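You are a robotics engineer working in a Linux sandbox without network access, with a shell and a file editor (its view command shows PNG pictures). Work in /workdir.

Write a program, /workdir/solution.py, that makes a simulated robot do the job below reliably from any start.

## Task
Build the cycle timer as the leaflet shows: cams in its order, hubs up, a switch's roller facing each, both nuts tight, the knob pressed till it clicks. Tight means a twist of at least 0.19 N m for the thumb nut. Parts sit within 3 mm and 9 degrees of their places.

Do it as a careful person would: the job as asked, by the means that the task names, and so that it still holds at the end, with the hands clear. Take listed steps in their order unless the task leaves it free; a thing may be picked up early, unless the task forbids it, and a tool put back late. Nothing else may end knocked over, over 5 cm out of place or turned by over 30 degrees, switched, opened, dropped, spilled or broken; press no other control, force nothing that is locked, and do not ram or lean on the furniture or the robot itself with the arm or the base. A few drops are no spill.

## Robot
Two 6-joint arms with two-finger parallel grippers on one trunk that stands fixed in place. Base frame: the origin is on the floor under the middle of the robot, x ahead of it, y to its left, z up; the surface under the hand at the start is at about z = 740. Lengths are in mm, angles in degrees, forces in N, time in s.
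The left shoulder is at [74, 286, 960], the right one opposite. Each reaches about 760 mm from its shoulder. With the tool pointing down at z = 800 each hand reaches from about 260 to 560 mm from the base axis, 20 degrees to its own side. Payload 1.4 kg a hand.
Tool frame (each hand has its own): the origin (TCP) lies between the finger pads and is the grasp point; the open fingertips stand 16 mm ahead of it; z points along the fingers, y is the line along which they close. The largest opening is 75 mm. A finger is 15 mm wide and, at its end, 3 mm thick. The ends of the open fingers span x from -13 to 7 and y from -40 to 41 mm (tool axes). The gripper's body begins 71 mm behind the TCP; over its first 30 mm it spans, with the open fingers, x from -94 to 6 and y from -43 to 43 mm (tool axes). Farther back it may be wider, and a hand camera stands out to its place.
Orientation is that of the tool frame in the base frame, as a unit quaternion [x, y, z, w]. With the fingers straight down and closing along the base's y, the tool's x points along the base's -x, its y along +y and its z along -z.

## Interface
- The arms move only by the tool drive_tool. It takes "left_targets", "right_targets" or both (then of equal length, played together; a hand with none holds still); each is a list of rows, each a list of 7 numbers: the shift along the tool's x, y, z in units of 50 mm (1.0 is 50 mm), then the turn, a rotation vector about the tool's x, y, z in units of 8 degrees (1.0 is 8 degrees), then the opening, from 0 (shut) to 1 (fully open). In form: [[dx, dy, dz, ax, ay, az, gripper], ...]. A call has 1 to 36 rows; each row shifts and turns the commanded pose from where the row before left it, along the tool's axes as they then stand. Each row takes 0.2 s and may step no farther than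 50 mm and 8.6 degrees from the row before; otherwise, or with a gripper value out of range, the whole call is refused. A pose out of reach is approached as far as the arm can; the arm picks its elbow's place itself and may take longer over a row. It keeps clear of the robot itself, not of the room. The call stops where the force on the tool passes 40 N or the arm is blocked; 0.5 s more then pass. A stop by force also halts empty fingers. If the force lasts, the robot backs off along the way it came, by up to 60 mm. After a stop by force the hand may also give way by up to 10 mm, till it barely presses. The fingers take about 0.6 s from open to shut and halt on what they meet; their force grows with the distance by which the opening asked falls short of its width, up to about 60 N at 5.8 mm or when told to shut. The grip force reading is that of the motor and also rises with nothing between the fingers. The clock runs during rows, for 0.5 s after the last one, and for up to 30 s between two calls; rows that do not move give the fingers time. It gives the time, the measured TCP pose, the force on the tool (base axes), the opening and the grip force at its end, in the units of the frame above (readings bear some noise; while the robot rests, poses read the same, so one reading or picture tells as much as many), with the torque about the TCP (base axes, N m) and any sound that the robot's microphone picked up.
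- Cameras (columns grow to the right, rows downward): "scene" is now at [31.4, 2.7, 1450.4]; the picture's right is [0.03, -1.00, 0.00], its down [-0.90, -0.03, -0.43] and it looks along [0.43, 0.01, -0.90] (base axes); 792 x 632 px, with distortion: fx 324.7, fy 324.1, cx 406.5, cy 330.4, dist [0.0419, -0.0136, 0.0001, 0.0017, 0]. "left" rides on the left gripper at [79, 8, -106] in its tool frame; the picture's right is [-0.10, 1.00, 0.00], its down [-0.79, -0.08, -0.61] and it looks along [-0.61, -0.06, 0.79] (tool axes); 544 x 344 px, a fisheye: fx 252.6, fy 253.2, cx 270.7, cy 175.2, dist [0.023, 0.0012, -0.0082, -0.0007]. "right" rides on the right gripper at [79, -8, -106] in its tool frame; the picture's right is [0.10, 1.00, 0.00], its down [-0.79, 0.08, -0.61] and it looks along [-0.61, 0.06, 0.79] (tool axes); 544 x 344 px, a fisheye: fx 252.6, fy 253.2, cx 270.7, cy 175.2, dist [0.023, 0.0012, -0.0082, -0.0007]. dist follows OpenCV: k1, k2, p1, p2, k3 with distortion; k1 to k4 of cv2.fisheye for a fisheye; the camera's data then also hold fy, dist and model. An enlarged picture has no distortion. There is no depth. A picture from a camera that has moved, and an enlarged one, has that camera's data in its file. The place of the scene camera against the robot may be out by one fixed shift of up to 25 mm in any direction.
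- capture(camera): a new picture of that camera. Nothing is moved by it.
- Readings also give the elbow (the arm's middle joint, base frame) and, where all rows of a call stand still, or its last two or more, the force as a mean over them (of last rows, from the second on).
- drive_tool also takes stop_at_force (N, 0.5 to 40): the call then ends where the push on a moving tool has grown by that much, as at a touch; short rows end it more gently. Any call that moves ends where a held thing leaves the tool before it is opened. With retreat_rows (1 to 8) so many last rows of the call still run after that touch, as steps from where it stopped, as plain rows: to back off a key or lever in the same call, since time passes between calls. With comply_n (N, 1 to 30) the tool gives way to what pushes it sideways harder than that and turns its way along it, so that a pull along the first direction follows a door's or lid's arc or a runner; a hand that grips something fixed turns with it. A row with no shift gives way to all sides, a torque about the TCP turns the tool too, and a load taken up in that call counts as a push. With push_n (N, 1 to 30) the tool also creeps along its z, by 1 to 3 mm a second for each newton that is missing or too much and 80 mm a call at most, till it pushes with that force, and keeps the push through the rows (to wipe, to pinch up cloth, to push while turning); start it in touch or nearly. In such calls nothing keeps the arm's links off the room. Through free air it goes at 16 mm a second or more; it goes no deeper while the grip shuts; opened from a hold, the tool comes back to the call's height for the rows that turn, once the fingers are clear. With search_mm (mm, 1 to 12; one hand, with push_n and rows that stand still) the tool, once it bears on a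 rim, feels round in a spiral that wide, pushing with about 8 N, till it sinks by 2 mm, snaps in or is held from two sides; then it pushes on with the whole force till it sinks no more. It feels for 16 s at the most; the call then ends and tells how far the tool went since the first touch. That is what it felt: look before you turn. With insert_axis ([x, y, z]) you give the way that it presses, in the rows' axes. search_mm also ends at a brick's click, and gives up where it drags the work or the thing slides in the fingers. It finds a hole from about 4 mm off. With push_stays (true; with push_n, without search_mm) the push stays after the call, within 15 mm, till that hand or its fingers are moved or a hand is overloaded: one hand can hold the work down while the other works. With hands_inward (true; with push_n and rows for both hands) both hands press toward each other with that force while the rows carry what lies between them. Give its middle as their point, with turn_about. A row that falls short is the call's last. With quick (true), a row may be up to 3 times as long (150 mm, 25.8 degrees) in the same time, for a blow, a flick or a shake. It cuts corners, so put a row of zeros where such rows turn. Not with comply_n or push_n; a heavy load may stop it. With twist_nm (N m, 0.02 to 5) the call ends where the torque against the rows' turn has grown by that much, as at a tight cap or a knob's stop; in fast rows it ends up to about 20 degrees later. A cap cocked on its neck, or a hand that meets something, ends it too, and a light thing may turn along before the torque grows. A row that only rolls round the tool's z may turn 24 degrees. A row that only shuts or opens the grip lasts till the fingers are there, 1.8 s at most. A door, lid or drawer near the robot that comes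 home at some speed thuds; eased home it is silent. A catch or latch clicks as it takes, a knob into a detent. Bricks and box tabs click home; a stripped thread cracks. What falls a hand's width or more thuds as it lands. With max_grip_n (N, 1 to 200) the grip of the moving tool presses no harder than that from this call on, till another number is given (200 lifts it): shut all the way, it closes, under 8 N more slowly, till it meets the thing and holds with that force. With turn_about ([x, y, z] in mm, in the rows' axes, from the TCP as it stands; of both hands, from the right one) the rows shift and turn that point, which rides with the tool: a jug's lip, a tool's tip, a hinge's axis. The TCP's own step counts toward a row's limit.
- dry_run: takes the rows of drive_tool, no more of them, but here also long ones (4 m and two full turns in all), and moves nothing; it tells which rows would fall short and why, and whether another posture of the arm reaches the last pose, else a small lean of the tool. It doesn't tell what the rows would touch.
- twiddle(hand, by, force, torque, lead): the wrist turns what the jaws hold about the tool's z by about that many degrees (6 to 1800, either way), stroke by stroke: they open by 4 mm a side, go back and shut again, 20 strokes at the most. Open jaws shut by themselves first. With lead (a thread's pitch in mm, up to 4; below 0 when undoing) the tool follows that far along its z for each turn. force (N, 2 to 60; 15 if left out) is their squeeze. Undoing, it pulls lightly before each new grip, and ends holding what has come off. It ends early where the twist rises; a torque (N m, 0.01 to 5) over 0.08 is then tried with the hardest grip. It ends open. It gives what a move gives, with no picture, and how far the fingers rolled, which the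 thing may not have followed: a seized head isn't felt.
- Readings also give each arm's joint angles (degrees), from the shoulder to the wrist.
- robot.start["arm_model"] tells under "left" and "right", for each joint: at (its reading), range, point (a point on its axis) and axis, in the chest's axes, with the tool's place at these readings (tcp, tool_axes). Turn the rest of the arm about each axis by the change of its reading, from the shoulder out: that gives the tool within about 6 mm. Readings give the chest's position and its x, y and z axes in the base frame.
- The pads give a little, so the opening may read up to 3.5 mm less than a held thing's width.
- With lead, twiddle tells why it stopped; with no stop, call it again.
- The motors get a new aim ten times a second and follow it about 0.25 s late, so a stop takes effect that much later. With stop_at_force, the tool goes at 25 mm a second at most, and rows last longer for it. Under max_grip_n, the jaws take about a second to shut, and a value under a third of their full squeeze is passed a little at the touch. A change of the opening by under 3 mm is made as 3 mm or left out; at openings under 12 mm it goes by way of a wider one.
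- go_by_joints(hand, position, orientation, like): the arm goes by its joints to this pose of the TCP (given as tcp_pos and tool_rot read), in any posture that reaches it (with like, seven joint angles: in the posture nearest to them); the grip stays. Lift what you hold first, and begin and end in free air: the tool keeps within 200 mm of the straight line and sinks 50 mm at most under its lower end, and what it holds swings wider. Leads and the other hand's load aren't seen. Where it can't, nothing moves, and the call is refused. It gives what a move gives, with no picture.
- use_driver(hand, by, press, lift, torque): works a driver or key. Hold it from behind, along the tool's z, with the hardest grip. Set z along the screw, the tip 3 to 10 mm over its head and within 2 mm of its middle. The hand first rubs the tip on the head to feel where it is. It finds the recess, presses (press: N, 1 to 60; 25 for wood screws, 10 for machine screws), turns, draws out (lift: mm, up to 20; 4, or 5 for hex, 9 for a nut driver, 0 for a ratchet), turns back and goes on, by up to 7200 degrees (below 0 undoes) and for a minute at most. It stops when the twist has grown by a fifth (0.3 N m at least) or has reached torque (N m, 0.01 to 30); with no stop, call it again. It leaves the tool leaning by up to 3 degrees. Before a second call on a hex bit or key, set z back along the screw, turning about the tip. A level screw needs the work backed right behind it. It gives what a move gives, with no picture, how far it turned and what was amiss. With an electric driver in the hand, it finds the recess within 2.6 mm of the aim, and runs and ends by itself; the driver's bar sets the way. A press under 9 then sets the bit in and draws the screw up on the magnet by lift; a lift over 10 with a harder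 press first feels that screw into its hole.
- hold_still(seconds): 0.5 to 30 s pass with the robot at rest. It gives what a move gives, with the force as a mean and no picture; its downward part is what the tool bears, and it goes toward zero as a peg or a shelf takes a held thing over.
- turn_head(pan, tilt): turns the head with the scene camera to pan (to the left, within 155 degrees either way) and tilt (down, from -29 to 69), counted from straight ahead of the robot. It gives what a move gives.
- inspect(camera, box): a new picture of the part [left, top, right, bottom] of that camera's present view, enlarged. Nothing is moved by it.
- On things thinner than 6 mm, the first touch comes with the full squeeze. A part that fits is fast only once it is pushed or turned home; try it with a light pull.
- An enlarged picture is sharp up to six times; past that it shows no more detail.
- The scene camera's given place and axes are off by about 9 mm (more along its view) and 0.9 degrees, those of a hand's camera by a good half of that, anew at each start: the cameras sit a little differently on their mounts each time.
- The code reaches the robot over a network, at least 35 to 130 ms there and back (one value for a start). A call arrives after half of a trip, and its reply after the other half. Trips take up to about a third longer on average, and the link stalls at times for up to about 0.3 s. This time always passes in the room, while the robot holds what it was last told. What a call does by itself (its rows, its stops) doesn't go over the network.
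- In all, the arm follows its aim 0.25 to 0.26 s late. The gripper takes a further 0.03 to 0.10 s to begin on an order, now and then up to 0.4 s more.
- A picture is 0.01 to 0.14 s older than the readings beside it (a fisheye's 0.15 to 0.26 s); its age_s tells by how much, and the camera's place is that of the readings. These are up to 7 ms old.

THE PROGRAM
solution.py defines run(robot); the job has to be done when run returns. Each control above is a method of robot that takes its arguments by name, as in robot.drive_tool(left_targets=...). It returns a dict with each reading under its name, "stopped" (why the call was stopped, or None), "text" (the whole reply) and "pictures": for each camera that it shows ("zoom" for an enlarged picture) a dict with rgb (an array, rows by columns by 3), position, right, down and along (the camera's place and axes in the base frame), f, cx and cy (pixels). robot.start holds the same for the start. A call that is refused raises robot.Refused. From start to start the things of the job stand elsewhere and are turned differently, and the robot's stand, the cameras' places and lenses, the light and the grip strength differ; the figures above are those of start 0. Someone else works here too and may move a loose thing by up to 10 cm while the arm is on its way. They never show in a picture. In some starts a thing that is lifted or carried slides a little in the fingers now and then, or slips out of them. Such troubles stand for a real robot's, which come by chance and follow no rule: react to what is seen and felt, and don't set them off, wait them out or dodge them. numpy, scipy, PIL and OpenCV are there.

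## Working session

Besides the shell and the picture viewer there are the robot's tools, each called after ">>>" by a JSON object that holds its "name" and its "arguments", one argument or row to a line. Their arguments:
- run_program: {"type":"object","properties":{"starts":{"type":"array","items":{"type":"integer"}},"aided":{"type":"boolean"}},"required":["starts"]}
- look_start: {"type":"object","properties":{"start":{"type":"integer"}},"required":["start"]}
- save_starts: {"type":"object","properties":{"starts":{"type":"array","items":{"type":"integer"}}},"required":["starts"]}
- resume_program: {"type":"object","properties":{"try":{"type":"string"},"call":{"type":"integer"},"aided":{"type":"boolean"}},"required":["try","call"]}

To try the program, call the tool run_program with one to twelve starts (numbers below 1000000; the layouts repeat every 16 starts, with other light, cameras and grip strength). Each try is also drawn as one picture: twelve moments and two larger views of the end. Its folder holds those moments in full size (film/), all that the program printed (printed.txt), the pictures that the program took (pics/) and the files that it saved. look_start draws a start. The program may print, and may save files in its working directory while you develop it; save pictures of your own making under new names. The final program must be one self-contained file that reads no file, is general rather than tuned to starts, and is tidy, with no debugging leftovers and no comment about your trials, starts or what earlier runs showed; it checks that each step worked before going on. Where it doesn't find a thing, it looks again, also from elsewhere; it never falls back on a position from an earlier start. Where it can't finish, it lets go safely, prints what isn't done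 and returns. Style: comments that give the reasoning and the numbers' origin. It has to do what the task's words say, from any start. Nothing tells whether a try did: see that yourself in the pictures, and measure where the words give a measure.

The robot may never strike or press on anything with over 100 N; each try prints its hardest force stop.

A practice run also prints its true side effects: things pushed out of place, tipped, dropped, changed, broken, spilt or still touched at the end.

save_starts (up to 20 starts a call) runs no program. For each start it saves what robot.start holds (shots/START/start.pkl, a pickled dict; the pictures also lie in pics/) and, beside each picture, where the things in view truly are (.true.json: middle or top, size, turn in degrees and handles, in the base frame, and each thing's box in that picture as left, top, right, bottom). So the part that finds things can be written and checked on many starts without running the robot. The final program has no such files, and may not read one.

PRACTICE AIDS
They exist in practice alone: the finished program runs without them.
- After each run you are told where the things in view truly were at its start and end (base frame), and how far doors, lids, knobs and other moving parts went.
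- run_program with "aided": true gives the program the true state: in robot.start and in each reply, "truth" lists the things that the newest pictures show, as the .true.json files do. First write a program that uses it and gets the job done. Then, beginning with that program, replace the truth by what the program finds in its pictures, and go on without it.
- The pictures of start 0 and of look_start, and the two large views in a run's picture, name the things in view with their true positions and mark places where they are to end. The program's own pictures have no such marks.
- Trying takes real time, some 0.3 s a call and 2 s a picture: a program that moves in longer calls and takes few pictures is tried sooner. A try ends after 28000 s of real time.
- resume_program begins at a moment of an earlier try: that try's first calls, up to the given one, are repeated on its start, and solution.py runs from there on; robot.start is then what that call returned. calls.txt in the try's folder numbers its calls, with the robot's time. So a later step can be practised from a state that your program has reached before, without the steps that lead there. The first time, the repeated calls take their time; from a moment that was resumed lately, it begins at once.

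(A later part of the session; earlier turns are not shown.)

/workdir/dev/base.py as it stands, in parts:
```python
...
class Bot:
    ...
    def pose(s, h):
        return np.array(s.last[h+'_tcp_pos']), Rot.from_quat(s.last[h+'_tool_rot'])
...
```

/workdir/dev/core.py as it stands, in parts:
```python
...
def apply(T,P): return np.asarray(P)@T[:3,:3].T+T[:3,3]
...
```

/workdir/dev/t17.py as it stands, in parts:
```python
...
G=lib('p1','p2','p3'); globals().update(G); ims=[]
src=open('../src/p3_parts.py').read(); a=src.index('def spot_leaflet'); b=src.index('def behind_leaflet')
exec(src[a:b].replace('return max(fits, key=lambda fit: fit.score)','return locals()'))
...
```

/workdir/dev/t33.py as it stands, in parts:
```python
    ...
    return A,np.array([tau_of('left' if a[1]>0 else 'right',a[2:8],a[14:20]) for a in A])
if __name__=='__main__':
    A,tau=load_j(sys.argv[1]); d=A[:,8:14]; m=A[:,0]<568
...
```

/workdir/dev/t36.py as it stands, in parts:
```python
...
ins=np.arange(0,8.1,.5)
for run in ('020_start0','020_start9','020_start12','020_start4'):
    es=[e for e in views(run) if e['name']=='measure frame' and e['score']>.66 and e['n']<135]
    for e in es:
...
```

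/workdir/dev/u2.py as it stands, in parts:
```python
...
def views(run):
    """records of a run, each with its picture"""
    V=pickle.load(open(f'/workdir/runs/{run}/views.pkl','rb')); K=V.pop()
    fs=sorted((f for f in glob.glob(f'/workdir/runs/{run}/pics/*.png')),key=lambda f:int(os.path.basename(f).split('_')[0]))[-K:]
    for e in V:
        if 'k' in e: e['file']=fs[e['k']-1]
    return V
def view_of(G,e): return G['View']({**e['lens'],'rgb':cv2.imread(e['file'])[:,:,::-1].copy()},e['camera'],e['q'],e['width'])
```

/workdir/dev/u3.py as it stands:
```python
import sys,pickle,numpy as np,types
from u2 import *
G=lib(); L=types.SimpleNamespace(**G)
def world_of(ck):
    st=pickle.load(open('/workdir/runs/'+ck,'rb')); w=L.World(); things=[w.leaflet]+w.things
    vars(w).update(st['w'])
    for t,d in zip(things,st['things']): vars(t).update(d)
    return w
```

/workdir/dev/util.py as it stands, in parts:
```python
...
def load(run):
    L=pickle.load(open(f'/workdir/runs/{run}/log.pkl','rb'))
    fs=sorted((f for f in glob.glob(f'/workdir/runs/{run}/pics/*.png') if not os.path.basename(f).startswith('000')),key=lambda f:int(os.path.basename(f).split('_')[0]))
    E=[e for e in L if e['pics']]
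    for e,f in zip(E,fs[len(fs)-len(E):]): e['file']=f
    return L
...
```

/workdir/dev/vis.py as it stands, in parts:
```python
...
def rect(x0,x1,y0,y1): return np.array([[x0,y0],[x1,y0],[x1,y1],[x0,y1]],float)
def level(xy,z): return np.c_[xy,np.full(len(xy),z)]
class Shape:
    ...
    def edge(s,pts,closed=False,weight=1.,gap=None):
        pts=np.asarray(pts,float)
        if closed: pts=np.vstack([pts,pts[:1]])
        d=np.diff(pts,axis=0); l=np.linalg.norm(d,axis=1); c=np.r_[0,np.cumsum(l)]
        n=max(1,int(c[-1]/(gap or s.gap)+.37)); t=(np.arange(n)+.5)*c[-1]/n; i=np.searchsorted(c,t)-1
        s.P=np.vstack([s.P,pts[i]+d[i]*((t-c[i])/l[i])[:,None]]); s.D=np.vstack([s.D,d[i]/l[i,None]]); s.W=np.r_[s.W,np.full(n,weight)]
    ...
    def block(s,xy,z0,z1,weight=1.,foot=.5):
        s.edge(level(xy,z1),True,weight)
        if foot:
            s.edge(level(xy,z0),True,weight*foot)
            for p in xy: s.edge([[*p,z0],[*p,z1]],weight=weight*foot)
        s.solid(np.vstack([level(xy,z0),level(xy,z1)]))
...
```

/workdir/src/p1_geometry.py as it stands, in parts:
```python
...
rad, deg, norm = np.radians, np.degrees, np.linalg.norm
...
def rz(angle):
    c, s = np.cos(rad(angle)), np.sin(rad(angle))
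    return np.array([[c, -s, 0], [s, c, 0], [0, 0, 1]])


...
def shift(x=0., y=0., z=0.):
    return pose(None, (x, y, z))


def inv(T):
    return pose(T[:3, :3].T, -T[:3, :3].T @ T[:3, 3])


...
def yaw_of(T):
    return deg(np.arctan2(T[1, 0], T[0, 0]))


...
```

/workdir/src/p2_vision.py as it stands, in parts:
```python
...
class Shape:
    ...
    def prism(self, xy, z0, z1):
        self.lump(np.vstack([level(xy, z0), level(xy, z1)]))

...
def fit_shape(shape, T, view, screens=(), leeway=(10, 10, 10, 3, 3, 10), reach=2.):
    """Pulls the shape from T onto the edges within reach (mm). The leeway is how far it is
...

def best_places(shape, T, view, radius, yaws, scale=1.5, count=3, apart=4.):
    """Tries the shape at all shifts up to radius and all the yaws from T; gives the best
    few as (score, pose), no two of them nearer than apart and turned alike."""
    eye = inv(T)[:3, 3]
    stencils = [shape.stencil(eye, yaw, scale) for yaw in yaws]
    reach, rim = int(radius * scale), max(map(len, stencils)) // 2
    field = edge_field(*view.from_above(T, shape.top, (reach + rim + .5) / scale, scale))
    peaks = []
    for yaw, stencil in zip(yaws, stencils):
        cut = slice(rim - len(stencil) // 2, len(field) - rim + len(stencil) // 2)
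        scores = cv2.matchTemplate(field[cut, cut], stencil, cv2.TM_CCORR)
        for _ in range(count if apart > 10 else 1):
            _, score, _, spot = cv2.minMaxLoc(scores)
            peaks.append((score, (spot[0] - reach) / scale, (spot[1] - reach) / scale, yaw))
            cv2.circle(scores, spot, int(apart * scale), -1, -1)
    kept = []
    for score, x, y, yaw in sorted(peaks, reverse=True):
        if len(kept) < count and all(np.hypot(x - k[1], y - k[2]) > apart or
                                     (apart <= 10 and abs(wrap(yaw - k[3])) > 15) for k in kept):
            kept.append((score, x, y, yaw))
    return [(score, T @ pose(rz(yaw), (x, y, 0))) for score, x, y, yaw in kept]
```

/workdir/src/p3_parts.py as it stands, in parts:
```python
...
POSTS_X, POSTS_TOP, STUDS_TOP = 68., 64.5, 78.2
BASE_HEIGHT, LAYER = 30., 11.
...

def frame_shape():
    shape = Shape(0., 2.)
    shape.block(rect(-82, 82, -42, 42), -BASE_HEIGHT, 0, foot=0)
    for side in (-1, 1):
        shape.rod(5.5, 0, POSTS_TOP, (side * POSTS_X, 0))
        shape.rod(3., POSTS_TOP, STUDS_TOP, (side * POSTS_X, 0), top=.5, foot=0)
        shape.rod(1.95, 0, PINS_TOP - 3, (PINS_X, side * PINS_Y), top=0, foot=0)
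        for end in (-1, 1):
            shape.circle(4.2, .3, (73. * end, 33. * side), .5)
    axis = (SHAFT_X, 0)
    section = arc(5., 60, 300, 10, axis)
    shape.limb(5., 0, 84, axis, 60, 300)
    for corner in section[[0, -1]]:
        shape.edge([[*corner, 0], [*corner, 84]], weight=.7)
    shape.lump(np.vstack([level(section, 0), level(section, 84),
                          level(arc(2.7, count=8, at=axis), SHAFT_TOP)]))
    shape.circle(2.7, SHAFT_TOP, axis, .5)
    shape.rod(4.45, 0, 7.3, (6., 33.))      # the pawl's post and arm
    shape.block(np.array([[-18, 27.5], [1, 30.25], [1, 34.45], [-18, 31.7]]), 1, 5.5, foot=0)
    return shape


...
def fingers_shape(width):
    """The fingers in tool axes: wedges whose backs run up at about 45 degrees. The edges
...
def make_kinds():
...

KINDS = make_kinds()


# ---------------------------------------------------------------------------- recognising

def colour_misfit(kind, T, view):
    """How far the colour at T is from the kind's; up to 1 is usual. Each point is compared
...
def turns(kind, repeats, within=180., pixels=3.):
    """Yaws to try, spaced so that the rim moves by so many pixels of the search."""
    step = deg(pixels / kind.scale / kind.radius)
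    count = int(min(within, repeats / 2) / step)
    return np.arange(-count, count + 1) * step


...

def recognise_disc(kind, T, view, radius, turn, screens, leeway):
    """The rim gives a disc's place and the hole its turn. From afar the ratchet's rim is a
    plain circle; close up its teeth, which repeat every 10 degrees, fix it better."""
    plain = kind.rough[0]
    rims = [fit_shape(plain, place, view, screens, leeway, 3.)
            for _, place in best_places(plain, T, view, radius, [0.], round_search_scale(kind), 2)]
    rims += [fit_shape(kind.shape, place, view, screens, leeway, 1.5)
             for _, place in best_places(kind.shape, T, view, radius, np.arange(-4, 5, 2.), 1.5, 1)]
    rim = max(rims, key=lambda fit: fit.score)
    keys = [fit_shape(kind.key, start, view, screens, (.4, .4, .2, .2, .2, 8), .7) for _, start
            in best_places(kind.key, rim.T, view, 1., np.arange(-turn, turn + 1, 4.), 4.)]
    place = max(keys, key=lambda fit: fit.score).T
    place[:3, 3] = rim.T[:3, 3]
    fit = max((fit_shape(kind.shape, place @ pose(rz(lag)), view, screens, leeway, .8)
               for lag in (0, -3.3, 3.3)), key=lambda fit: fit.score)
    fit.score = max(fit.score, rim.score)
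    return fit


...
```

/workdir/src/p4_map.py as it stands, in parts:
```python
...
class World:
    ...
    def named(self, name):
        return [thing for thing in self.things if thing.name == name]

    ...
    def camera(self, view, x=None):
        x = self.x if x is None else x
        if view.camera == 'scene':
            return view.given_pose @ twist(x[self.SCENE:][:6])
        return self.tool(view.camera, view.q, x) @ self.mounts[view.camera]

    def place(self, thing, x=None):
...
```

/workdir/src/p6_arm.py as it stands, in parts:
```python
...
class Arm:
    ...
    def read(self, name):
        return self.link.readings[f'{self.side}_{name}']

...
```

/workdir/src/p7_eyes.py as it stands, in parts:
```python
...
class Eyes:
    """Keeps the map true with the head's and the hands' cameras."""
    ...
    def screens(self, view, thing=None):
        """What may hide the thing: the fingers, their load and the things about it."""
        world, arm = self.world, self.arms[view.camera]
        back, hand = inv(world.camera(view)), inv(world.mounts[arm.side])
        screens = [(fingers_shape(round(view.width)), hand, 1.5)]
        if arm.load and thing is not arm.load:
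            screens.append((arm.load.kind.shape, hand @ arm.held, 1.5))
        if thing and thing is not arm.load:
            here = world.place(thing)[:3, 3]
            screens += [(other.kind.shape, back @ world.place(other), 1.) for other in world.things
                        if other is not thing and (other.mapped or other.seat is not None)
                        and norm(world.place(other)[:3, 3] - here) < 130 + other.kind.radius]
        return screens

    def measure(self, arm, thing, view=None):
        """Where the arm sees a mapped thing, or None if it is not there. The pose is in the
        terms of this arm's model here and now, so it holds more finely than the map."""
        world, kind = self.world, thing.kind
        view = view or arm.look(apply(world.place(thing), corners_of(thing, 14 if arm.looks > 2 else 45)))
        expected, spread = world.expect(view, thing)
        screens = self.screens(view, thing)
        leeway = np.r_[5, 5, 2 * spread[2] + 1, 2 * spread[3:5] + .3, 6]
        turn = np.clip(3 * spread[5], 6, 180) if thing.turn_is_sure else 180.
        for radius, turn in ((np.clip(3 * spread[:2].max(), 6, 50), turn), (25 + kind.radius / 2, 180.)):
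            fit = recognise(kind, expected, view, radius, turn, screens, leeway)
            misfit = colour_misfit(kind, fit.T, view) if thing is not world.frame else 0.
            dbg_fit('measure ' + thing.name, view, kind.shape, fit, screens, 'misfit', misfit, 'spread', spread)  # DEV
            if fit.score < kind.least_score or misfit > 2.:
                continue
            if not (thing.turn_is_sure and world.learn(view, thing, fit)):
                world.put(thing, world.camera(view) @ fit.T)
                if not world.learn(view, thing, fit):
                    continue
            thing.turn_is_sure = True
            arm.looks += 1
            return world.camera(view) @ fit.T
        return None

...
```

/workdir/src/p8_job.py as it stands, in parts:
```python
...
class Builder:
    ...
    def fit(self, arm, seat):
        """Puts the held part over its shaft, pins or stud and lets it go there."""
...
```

```bash
cd /workdir && python3 - <<'E'
import re
def sub(f,a,b,n=1):
    s=open(f).read(); assert s.count(a)>=1,(f,a); assert n==0 or s.count(a)==n,(f,a,s.count(a)); open(f,'w').write(s.replace(a,b))
f='src/p3_parts.py'
sub(f,'''def frame_shape():
    shape = Shape(0., 2.)
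    shape.block(rect(-82, 82, -42, 42), -BASE_HEIGHT, 0, foot=0)
''','''def frame_shape(closed=False):
    """Once the top plate is on, it hides much of the frame and has to stand in for that."""
    shape = Shape(0., 2.)
    shape.block(rect(-82, 82, -42, 42), -2, 0, foot=0)      # the base is a lid on a smaller box
    shape.edge(level(rect(-78, 78, -38, 38), -BASE_HEIGHT), True, .5)
    shape.prism(rect(-78, 78, -38, 38), -BASE_HEIGHT, -2)
    if closed:
        shape.block(rect(-78, 78, -17, 17), POSTS_TOP, POSTS_TOP + 3)
''')
sub(f,'''KINDS = make_kinds()
''','''KINDS = make_kinds()
CLOSED_FRAME = copy(KINDS['frame'])
CLOSED_FRAME.shape = frame_shape(closed=True)
''')
sub('src/p7_eyes.py','''                        and norm(world.place(other)[:3, 3] - here) < 130 + other.kind.radius]''','''                        and norm(world.place(other)[:3, 3] - here) < 130 + other.kind.radius
                        and not (thing.kind is CLOSED_FRAME and other.name == 'top plate')]''')
E
head -30 src/p1_geometry.py; sed -n 60,151p src/p1_geometry.py
cat > dev/ed.py <<'E'
def sub(f,a,b,n=1):
    import glob
    f=glob.glob('/workdir/src/p%s*.py'%f)[0] if isinstance(f,int) else f
    s=open(f).read(); assert s.count(a)>=1,(f,a); assert n==0 or s.count(a)==n,(f,a,s.count(a)); open(f,'w').write(s.replace(a,b))
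def func(f,name,text):
    """replaces the def of that name (same indent) by text"""
    import glob,re
    f=glob.glob('/workdir/src/p%s*.py'%f)[0]; L=open(f).read().split('\n')
    i=[k for k,l in enumerate(L) if re.match(r'\s*def %s\('%name,l)]; assert len(i)==1,(name,i); i=i[0]
    ind=len(L[i])-len(L[i].lstrip()); j=i+1
    while j<len(L) and (not L[j].strip() or len(L[j])-len(L[j].lstrip())>ind): j+=1
    while not L[j-1].strip(): j-=1
    new=text.strip('\n').split('\n') if text.strip() else []
    if not new:
        while j<len(L) and not L[j].strip(): j+=1
    open(f,'w').write('\n'.join(L[:i]+new+L[j:]))
E
```

```text
"""Builds the cycle timer.

The head camera finds the parts and reads the cams' order off the leaflet. The arms'
readings are some millimetres and degrees off, so every grasp and every fit is aimed with
the hand's camera, by laying edge models of the parts over its pictures. A part that the
fitting arm cannot take the right way round is first set down where it can.

Lengths are in mm, angles in degrees, forces in N. Poses are 4 x 4 matrices.
"""
from functools import lru_cache
from itertools import permutations, product
from types import SimpleNamespace

import cv2
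import numpy as np
from scipy.spatial import ConvexHull
from scipy.spatial.transform import Rotation


class Trouble(Exception):
    """A step did not work out; the text says which."""


# ---------------------------------------------------------------------------- geometry

rad, deg, norm = np.radians, np.degrees, np.linalg.norm


def rx(angle):
    c, s = np.cos(rad(angle)), np.sin(rad(angle))
def apply(T, points):
    return np.asarray(points) @ T[:3, :3].T + T[:3, 3]


def rotvec(R):
    return Rotation.from_matrix(R[:3, :3]).as_rotvec(degrees=True)


def twist(d):
    """The pose of a shift d[:3] and a rotation vector d[3:]."""
    return pose(cv2.Rodrigues(rad(np.asarray(d[3:], float)))[0], d[:3])


def untwist(T):
    return np.r_[T[:3, 3], rotvec(T)]


def wrap(angle):
    return (angle + 180) % 360 - 180


def yaw_of(T):
    return deg(np.arctan2(T[1, 0], T[0, 0]))


def tilt_of(T):
    return deg(np.arccos(np.clip(T[2, 2], -1, 1)))


def nearest_rotation(M):
    U, _, V = np.linalg.svd(M)
    return U @ V


def pointing_down(yaw, pitch=0., roll=0.):
    """The tool's orientation; with yaw 0 its camera is on the robot's side, and a
    positive pitch tips the fingers away from the camera."""
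    return rz(yaw) @ ry(180 - pitch) @ rx(roll)


# ---------------------------------------------------------------------------- kinematics
# The links are those of robot.start["arm_model"], written out so that the inverse is in
# closed form. q is: base, shoulder, elbow, wrist pitch, wrist swing, roll.

SIDE = {'left': 1, 'right': -1}
UPPER_ARM, FOREARM, WRIST, ELBOW_BEND = 264., 252.2, 74., 13.76
WRIST_TO_TCP = np.array([44., 0, 166.3])
Q_LOW = np.array([-148., -88, 2, -88, -88, -118])
Q_HIGH = np.array([148., 118, 175, 88, 88, 118])


def arm_base(side):
    return np.array([60., 300 * SIDE[side], 960])


def link_angles(q):
    return rad([q[1], q[1] + q[2] - ELBOW_BEND, q[1] + q[2] + q[3]])


def forward(side, q):
    a, links, turn = link_angles(q), np.array([UPPER_ARM, FOREARM, WRIST]), rz(q[0])
    wrist = arm_base(side) + turn @ [20 + links @ np.sin(a), 0, links @ np.cos(a)]
    R = turn @ ry(q[1] + q[2] + q[3]) @ rx(-q[4]) @ rz(q[5])
    return pose(R, wrist + R @ WRIST_TO_TCP)


def inverse(side, T):
    """Joint angles for one pose or a stack of poses; NaN where out of reach."""
    R = T[..., :3, :3]
    wrist = T[..., :3, 3] - R @ WRIST_TO_TCP - arm_base(side)
    base = np.arctan2(wrist[..., 1], wrist[..., 0])
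    c, s = np.cos(base)[..., None], np.sin(base)[..., None]
    ahead, across = c * R[..., 0, :] + s * R[..., 1, :], c * R[..., 1, :] - s * R[..., 0, :]
    pitch = np.arctan2(ahead[..., 2], R[..., 2, 2]) % (2 * np.pi)
    out = np.hypot(wrist[..., 0], wrist[..., 1]) - 20 - WRIST * np.sin(pitch)
    up = wrist[..., 2] - WRIST * np.cos(pitch)
    k = (out ** 2 + up ** 2 - UPPER_ARM ** 2 - FOREARM ** 2) / (2 * UPPER_ARM * FOREARM)
    bend = np.arccos(np.where(abs(k) <= 1, k, np.nan))
    shoulder = np.arctan2(out, up) - np.arctan2(FOREARM * np.sin(bend),
                                                UPPER_ARM + FOREARM * np.cos(bend))
    elbow = bend + rad(ELBOW_BEND)
    return deg(np.stack([base, shoulder, elbow, pitch - shoulder - elbow,
                         np.arcsin(np.clip(across[..., 2], -1, 1)),
                         np.arctan2(across[..., 0], across[..., 1])], -1))


def joint_margin(q):
    """Degrees to the nearest joint limit; the stretched elbow counts as one."""
    room = np.minimum(np.minimum(q - Q_LOW, Q_HIGH - q).min(-1), (q[..., 2] - ELBOW_BEND - 8) / 3)
    return np.nan_to_num(room, nan=-90.)
```

```bash
cd /workdir && sed -i 's/^from functools import lru_cache/from copy import copy\nfrom functools import lru_cache/' src/p1_geometry.py && cd dev && cat > t37.py <<'E'
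"""replays the frame fits of a step: t37.py RUN CK [closed]"""
from u3 import *
from types import SimpleNamespace as NS
G['dbg']=lambda *a:None; last={}
G['dbg_fit']=lambda name,view,shape,fit,screens=(),*m: last.update(fit=fit,view=view,shape=shape,screens=screens)
def replay(run,ck,closed,show=None):
    st=pickle.load(open(f'/workdir/runs/{run}/ck{ck:02d}.pkl','rb')); w=world_of(f'{run}/ck{ck:02d}.pkl')
    try: end=pickle.load(open(f'/workdir/runs/{run}/ck{ck+1:02d}.pkl','rb'))['n']
    except OSError: end=1e9
    if closed: w.frame.kind=L.CLOSED_FRAME
    arms={s:NS(side=s,load=None,held=None,looks=9) for s in L.SIDE}; eyes=L.Eyes(None,w,arms)
    V=[e for e in views(run) if st['n']<e['n']<=end]; out=[]
    for e in V:
        if not e['name'].startswith('load'): continue
        fr=[f for f in V if f['n'] in (e['n'],e['n']+1) and f['name']=='measure frame']
        if not fr: continue
        arm=arms[e['camera']]; arm.load=[t for t in w.named(e['name'][5:]) if t.seat is None][0]; arm.load.mapped=False
        arm.held=w.mounts[arm.side]@e['T']; v=view_of(G,fr[0])
        seen=eyes.measure(arm,w.frame,v); fit=last['fit']
        rel=(L.inv(fit.T)@e['T'])[:3,3]; rel0=(L.inv(fr[-1]['T'])@e['T'])[:3,3]
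        kf=(L.inv(w.place(w.frame))@w.camera(v)@e['T'])[:3,3]
        out.append(np.r_[e['n'],fit.score,fit.count,rel,rel0-rel,kf-rel])
    return np.array(out)
if __name__=='__main__':
    for run,ck in (('020_start0',15),('020_start12',16),('020_start9',15),('020_start9',16),('020_start0',16),('020_start12',15),('020_start0',13),('020_start9',14),('020_start12',14)):
      for closed in (0,1):
        o=replay(run,ck,closed); print(run,ck,closed,len(o),'score',o[:,1].mean().round(2),o[:,1].min().round(2),'n',o[:,2].mean().round(),'last',o[-1,3:6],'old-new',o[:,6:9].mean(0),'kf-new sd',o[:,9:].std(0),o[:,9:].mean(0))
E
time python3 t37.py
```

```text
Traceback (most recent call last):
  File "/workdir/dev/t37.py", line 27, in <module>
    o=replay(run,ck,closed); print(run,ck,closed,len(o),'score',o[:,1].mean().round(2),o[:,1].min().round(2),'n',o[:,2].mean().round(),'last',o[-1,3:6],'old-new',o[:,6:9].mean(0),'kf-new sd',o[:,9:].std(0),o[:,9:].mean(0))
  File "/workdir/dev/t37.py", line 19, in replay
    seen=eyes.measure(arm,w.frame,v); fit=last['fit']
  File "/workdir/src/p7_eyes.py", line 184, in measure
    dbg_fit('measure ' + thing.name, view, kind.shape, fit, screens, 'misfit', misfit, 'spread', spread)  # DEV
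    ^^^^^^^
NameError: name 'dbg_fit' is not defined

real	0m0.576s
user	0m0.655s
sys	0m0.090s
```

```bash
cd /workdir/dev && sed -i "s/^G\['dbg'\]=/G=L.fit_shape.__globals__; G['dbg']=/" t37.py && time python3 t37.py
```

```text
020_start0 15 0 43 score 0.64 0.51 n 417.0 last [68.26 -0.27 73.53] old-new [-0.12  1.7  -0.12] kf-new sd [0.54 1.88 0.59] [ 0.03 -0.22 -0.5 ]
020_start0 15 1 43 score 0.66 0.51 n 598.0 last [68.47  0.59 73.1 ] old-new [-0.31  1.72  0.22] kf-new sd [0.41 1.04 0.62] [-0.04 -0.2  -0.25]
020_start12 16 0 29 score 0.72 0.59 n 138.0 last [-67.84  -0.05  72.81] old-new [ 0. -0.  0.] kf-new sd [2.68 0.37 0.48] [ 2.38 -0.91  0.11]
020_start12 16 1 29 score 0.74 0.68 n 274.0 last [-69.     0.02  73.2 ] old-new [-2.75  0.28 -1.27] kf-new sd [0.64 0.33 0.5 ] [ 0.5  -0.49 -0.76]
020_start9 15 0 4 score 0.66 0.52 n 441.0 last [68.19  0.04 73.28] old-new [-0.14  0.94  0.12] kf-new sd [0.29 1.28 0.18] [ 0.09 -1.95 -0.01]
020_start9 15 1 4 score 0.7 0.67 n 624.0 last [68.31 -0.67 73.41] old-new [-0.16  2.28 -0.05] kf-new sd [0.35 0.25 0.23] [ 0.11 -0.92 -0.22]
020_start9 16 0 5 score 0.83 0.81 n 258.0 last [-68.45   0.21  73.97] old-new [-0.03 -0.01 -0.03] kf-new sd [0.35 0.43 0.27] [-0.46  0.96  0.29]
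020_start9 16 1 5 score 0.82 0.78 n 356.0 last [-68.39   0.63  73.77] old-new [-0.01 -0.65 -0.09] kf-new sd [0.43 0.28 0.16] [-0.42  0.43  0.22]
020_start0 16 0 5 score 0.75 0.74 n 608.0 last [-68.07   0.51  73.22] old-new [ 0.02 -0.07  0.08] kf-new sd [0.32 0.09 0.21] [ 0.06 -0.1  -0.67]
020_start0 16 1 5 score 0.73 0.73 n 796.0 last [-68.1    0.38  73.48] old-new [ 0.03 -0.06 -0.03] kf-new sd [0.33 0.15 0.27] [ 0.07 -0.11 -0.69]
020_start12 15 0 4 score 0.75 0.74 n 260.0 last [68.01 -0.27 73.87] old-new [-0.34 -0.19  0.07] kf-new sd [0.34 0.66 0.4 ] [ 0.85 -0.46 -0.24]
020_start12 15 1 4 score 0.72 0.7 n 330.0 last [68.14 -0.11 73.75] old-new [-0.29 -0.55  0.09] kf-new sd [0.5  0.65 0.3 ] [ 0.91 -0.72 -0.24]
020_start0 13 0 4 score 0.84 0.82 n 257.0 last [-19.76  -0.04  78.58] old-new [0.   0.01 0.01] kf-new sd [0.45 0.67 0.41] [ 0.47 -1.   -0.1 ]
020_start0 13 1 4 score 0.69 0.68 n 460.0 last [-19.32   0.08  79.4 ] old-new [-0.47 -0.28 -0.88] kf-new sd [0.44 0.77 0.36] [ 0.08 -1.12 -0.66]
020_start9 14 0 4 score 0.88 0.86 n 284.0 last [-21.12  -0.24  81.14] old-new [-0.02 -0.01  0.02] kf-new sd [0.64 0.37 0.16] [-0.83  0.48 -0.66]
020_start9 14 1 4 score 0.84 0.81 n 399.0 last [-21.38  -0.89  80.84] old-new [0.2  0.61 0.24] kf-new sd [0.68 0.45 0.16] [-0.6   0.92 -0.45]
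020_start12 14 0 8 score 0.8 0.72 n 198.0 last [-21.39  -0.77  84.22] old-new [-0.01  0.    0.03] kf-new sd [0.6  0.29 0.19] [ 1.09 -0.56 -0.29]
020_start12 14 1 8 score 0.72 0.7 n 360.0 last [-19.2   -0.17  84.75] old-new [-1.63 -0.3  -0.36] kf-new sd [0.39 0.31 0.51] [-0.06 -0.57 -0.66]
real	0m27.171s
user	0m26.868s
sys	0m0.455s
```

```bash
cd /workdir/dev && python3 - <<'E'
from ed import *
sub(2,'''def best_places(''','''def polish(shape, fit, T, view, screens, leeway):
    """Long edges that run side by side can hold a fit one edge off. So it is begun anew from
    T and from a little to each side of where it got to, and the best is kept."""
    found = pose(T[:3, :3] @ rz(yaw_of(inv(T) @ fit.T)), apply(T, (inv(T) @ fit.T)[:3, 3] * (1, 1, 0)))
    starts = [T] + [found @ shift(*step) for step in np.vstack([np.eye(3), -np.eye(3)]) * 2.5]
    return max(fit, *(fit_shape(shape, start, view, screens, leeway, 2.) for start in starts),
               key=lambda fit: fit.score)


def best_places(''')
sub(7,'''            misfit = colour_misfit(kind, fit.T, view) if thing is not world.frame else 0.
''','''            if thing is world.frame:
                fit = polish(kind.shape, fit, expected, view, screens, leeway)
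            misfit = colour_misfit(kind, fit.T, view) if thing is not world.frame else 0.
''')
E
sed -i 's/for closed in (0,1):/for closed in (1,):/' t37.py; time python3 t37.py
```

```text
020_start0 15 1 43 score 0.7 0.61 n 600.0 last [68.47  0.55 73.  ] old-new [-0.49  2.22  0.37] kf-new sd [0.35 0.77 0.59] [-0.11 -0.03 -0.23]
020_start12 16 1 29 score 0.75 0.71 n 274.0 last [-69.03   0.04  73.17] old-new [-2.37  0.22 -1.14] kf-new sd [0.85 0.38 0.63] [ 0.84 -0.56 -0.57]
020_start9 15 1 4 score 0.7 0.67 n 624.0 last [68.31 -0.67 73.41] old-new [-0.16  2.28 -0.05] kf-new sd [0.35 0.25 0.23] [ 0.11 -0.92 -0.22]
020_start9 16 1 5 score 0.82 0.78 n 356.0 last [-68.39   0.64  73.77] old-new [-0.01 -0.65 -0.1 ] kf-new sd [0.44 0.28 0.16] [-0.42  0.43  0.21]
020_start0 16 1 5 score 0.73 0.73 n 796.0 last [-68.04   0.43  73.43] old-new [ 0.02 -0.07 -0.02] kf-new sd [0.32 0.13 0.25] [ 0.07 -0.12 -0.69]
020_start12 15 1 4 score 0.73 0.7 n 327.0 last [69.14 -0.1  73.43] old-new [-0.86 -0.57  0.22] kf-new sd [0.72 0.65 0.42] [ 0.39 -0.73 -0.12]
020_start0 13 1 4 score 0.7 0.69 n 459.0 last [-19.33   0.08  79.4 ] old-new [-0.45 -0.22 -0.88] kf-new sd [0.42 0.77 0.38] [ 0.09 -1.09 -0.67]
020_start9 14 1 4 score 0.84 0.82 n 398.0 last [-21.38  -0.89  80.84] old-new [0.13 0.61 0.24] kf-new sd [0.63 0.46 0.1 ] [-0.65  0.93 -0.45]
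020_start12 14 1 8 score 0.72 0.7 n 360.0 last [-19.48   0.04  85.24] old-new [-1.54 -0.33 -0.43] kf-new sd [0.41 0.33 0.56] [ 0.01 -0.61 -0.72]
real	0m24.119s
user	0m23.917s
sys	0m0.257s
```

```bash
cd /workdir/dev
python3 - <<'E'
from ed import *
func(3,'recognise','''
def right_way_round(kind, fit, view, screens, leeway, doubt=0.):
    """The plate and two of the cams look the same after half a turn, but for the shaft's hole.
    The other way round has to be better by doubt."""
    def merit(fit):
        return fit.score + fit_shape(kind.key, fit.T, view, screens, [.3] * 6, .5).score
    turned = fit_shape(kind.shape, fit.T @ pose(rz(180)), view, screens, leeway, 1.5)
    return turned if merit(turned) > merit(fit) + doubt else fit


def recognise(kind, T, view, radius, turn=180., screens=(), leeway=(5, 5, 8, 2, 2, 6)):
    """The best fit of the kind within radius and turn of T."""
    if kind.disc:
        return recognise_disc(kind, T, view, radius, turn, screens, leeway)
    places = best_places(kind.shape, T, view, radius, turns(kind, kind.repeats, turn), 1.5 * kind.scale)
    fit = max((fit_shape(kind.shape, start, view, screens, leeway, 2.5 / kind.scale)
               for match, start in places if match >= min(.6 * places[0][0], places[0][0])),
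              key=lambda fit: fit.score)
    return right_way_round(kind, fit, view, screens, leeway) if kind.key and turn > 90 else fit
''')
sub(7,'''                fit = polish(kind.shape, fit, expected, view, screens, leeway)
''','''                fit = polish(kind.shape, fit, expected, view, screens, leeway)
            elif kind.key and turn <= 90:
                fit = right_way_round(kind, fit, view, screens, leeway, .12)
''')
E
cat > t38.py <<'E'
from u3 import *
w=world_of('020_start4/ck12.pkl')
for e in views('020_start4'):
    if 'top plate' in e['name'] and e['n']<112:
        v=view_of(G,e); k=L.KINDS['top plate']; sc=[]
        if e['camera']!='scene':
            m=[f for f in views('020_start4') if f['name']=='fingers' and f['camera']==e['camera']][0]['T']; sc=[(L.fingers_shape(round(e['width'])),m,1.5)]
        lw=(3,3,2,3,3,4); r=[]
        for a in (0,180):
            f=L.fit_shape(k.shape,e['T']@L.pose(L.rz(a)),v,sc,lw,1.5); r+=[f.score,L.fit_shape(k.key,f.T,v,sc,[.3]*6,.5).score]
        p=L.polish(k.shape,f,f.T,v,sc,lw)
        print(e['n'],e['name'],'%.2f'%e['score'],np.array(r),'polished %.2f'%p.score,'px/mm %.1f'%(v.f/L.norm(e['T'][:3,3])))
E
python3 t38.py
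```

```text
12 spot top plate 0.64 [0.06 0.24 0.03 0.02] polished 0.05 px/mm 1.6
28 measure top plate 0.31 [0.32 0.49 0.29 0.08] polished 0.36 px/mm 3.7
28 measure top plate 0.58 [0.68 0.07 0.8  0.83] polished 0.80 px/mm 4.1
31 measure top plate 0.57 [0.64 0.02 0.77 0.86] polished 0.77 px/mm 4.0
37 load top plate 0.36 [0.44 0.03 0.54 0.48] polished 0.60 px/mm 5.3
48 measure top plate 0.48 [0.49 0.02 0.53 0.37] polished 0.57 px/mm 3.9
51 measure top plate 0.54 [0.57 0.02 0.63 0.49] polished 0.63 px/mm 3.5
57 load top plate 0.32 [0.32 0.06 0.34 0.17] polished 0.56 px/mm 3.9
68 measure top plate 0.75 [0.76 0.03 0.83 0.55] polished 0.83 px/mm 3.1
74 load top plate 0.69 [0.69 0.03 0.85 0.91] polished 0.86 px/mm 3.2
97 measure top plate 0.78 [0.78 0.02 0.92 0.95] polished 0.92 px/mm 2.4
103 load top plate 0.74 [0.74 0.05 0.89 0.89] polished 0.89 px/mm 2.4
106 load top plate 0.66 [0.66 0.09 0.75 0.64] polished 0.75 px/mm 2.7
109 load top plate 0.64 [0.64 0.06 0.78 0.75] polished 0.78 px/mm 2.7
111 load top plate 0.68 [0.68 0.09 0.79 0.72] polished 0.79 px/mm 2.7
```

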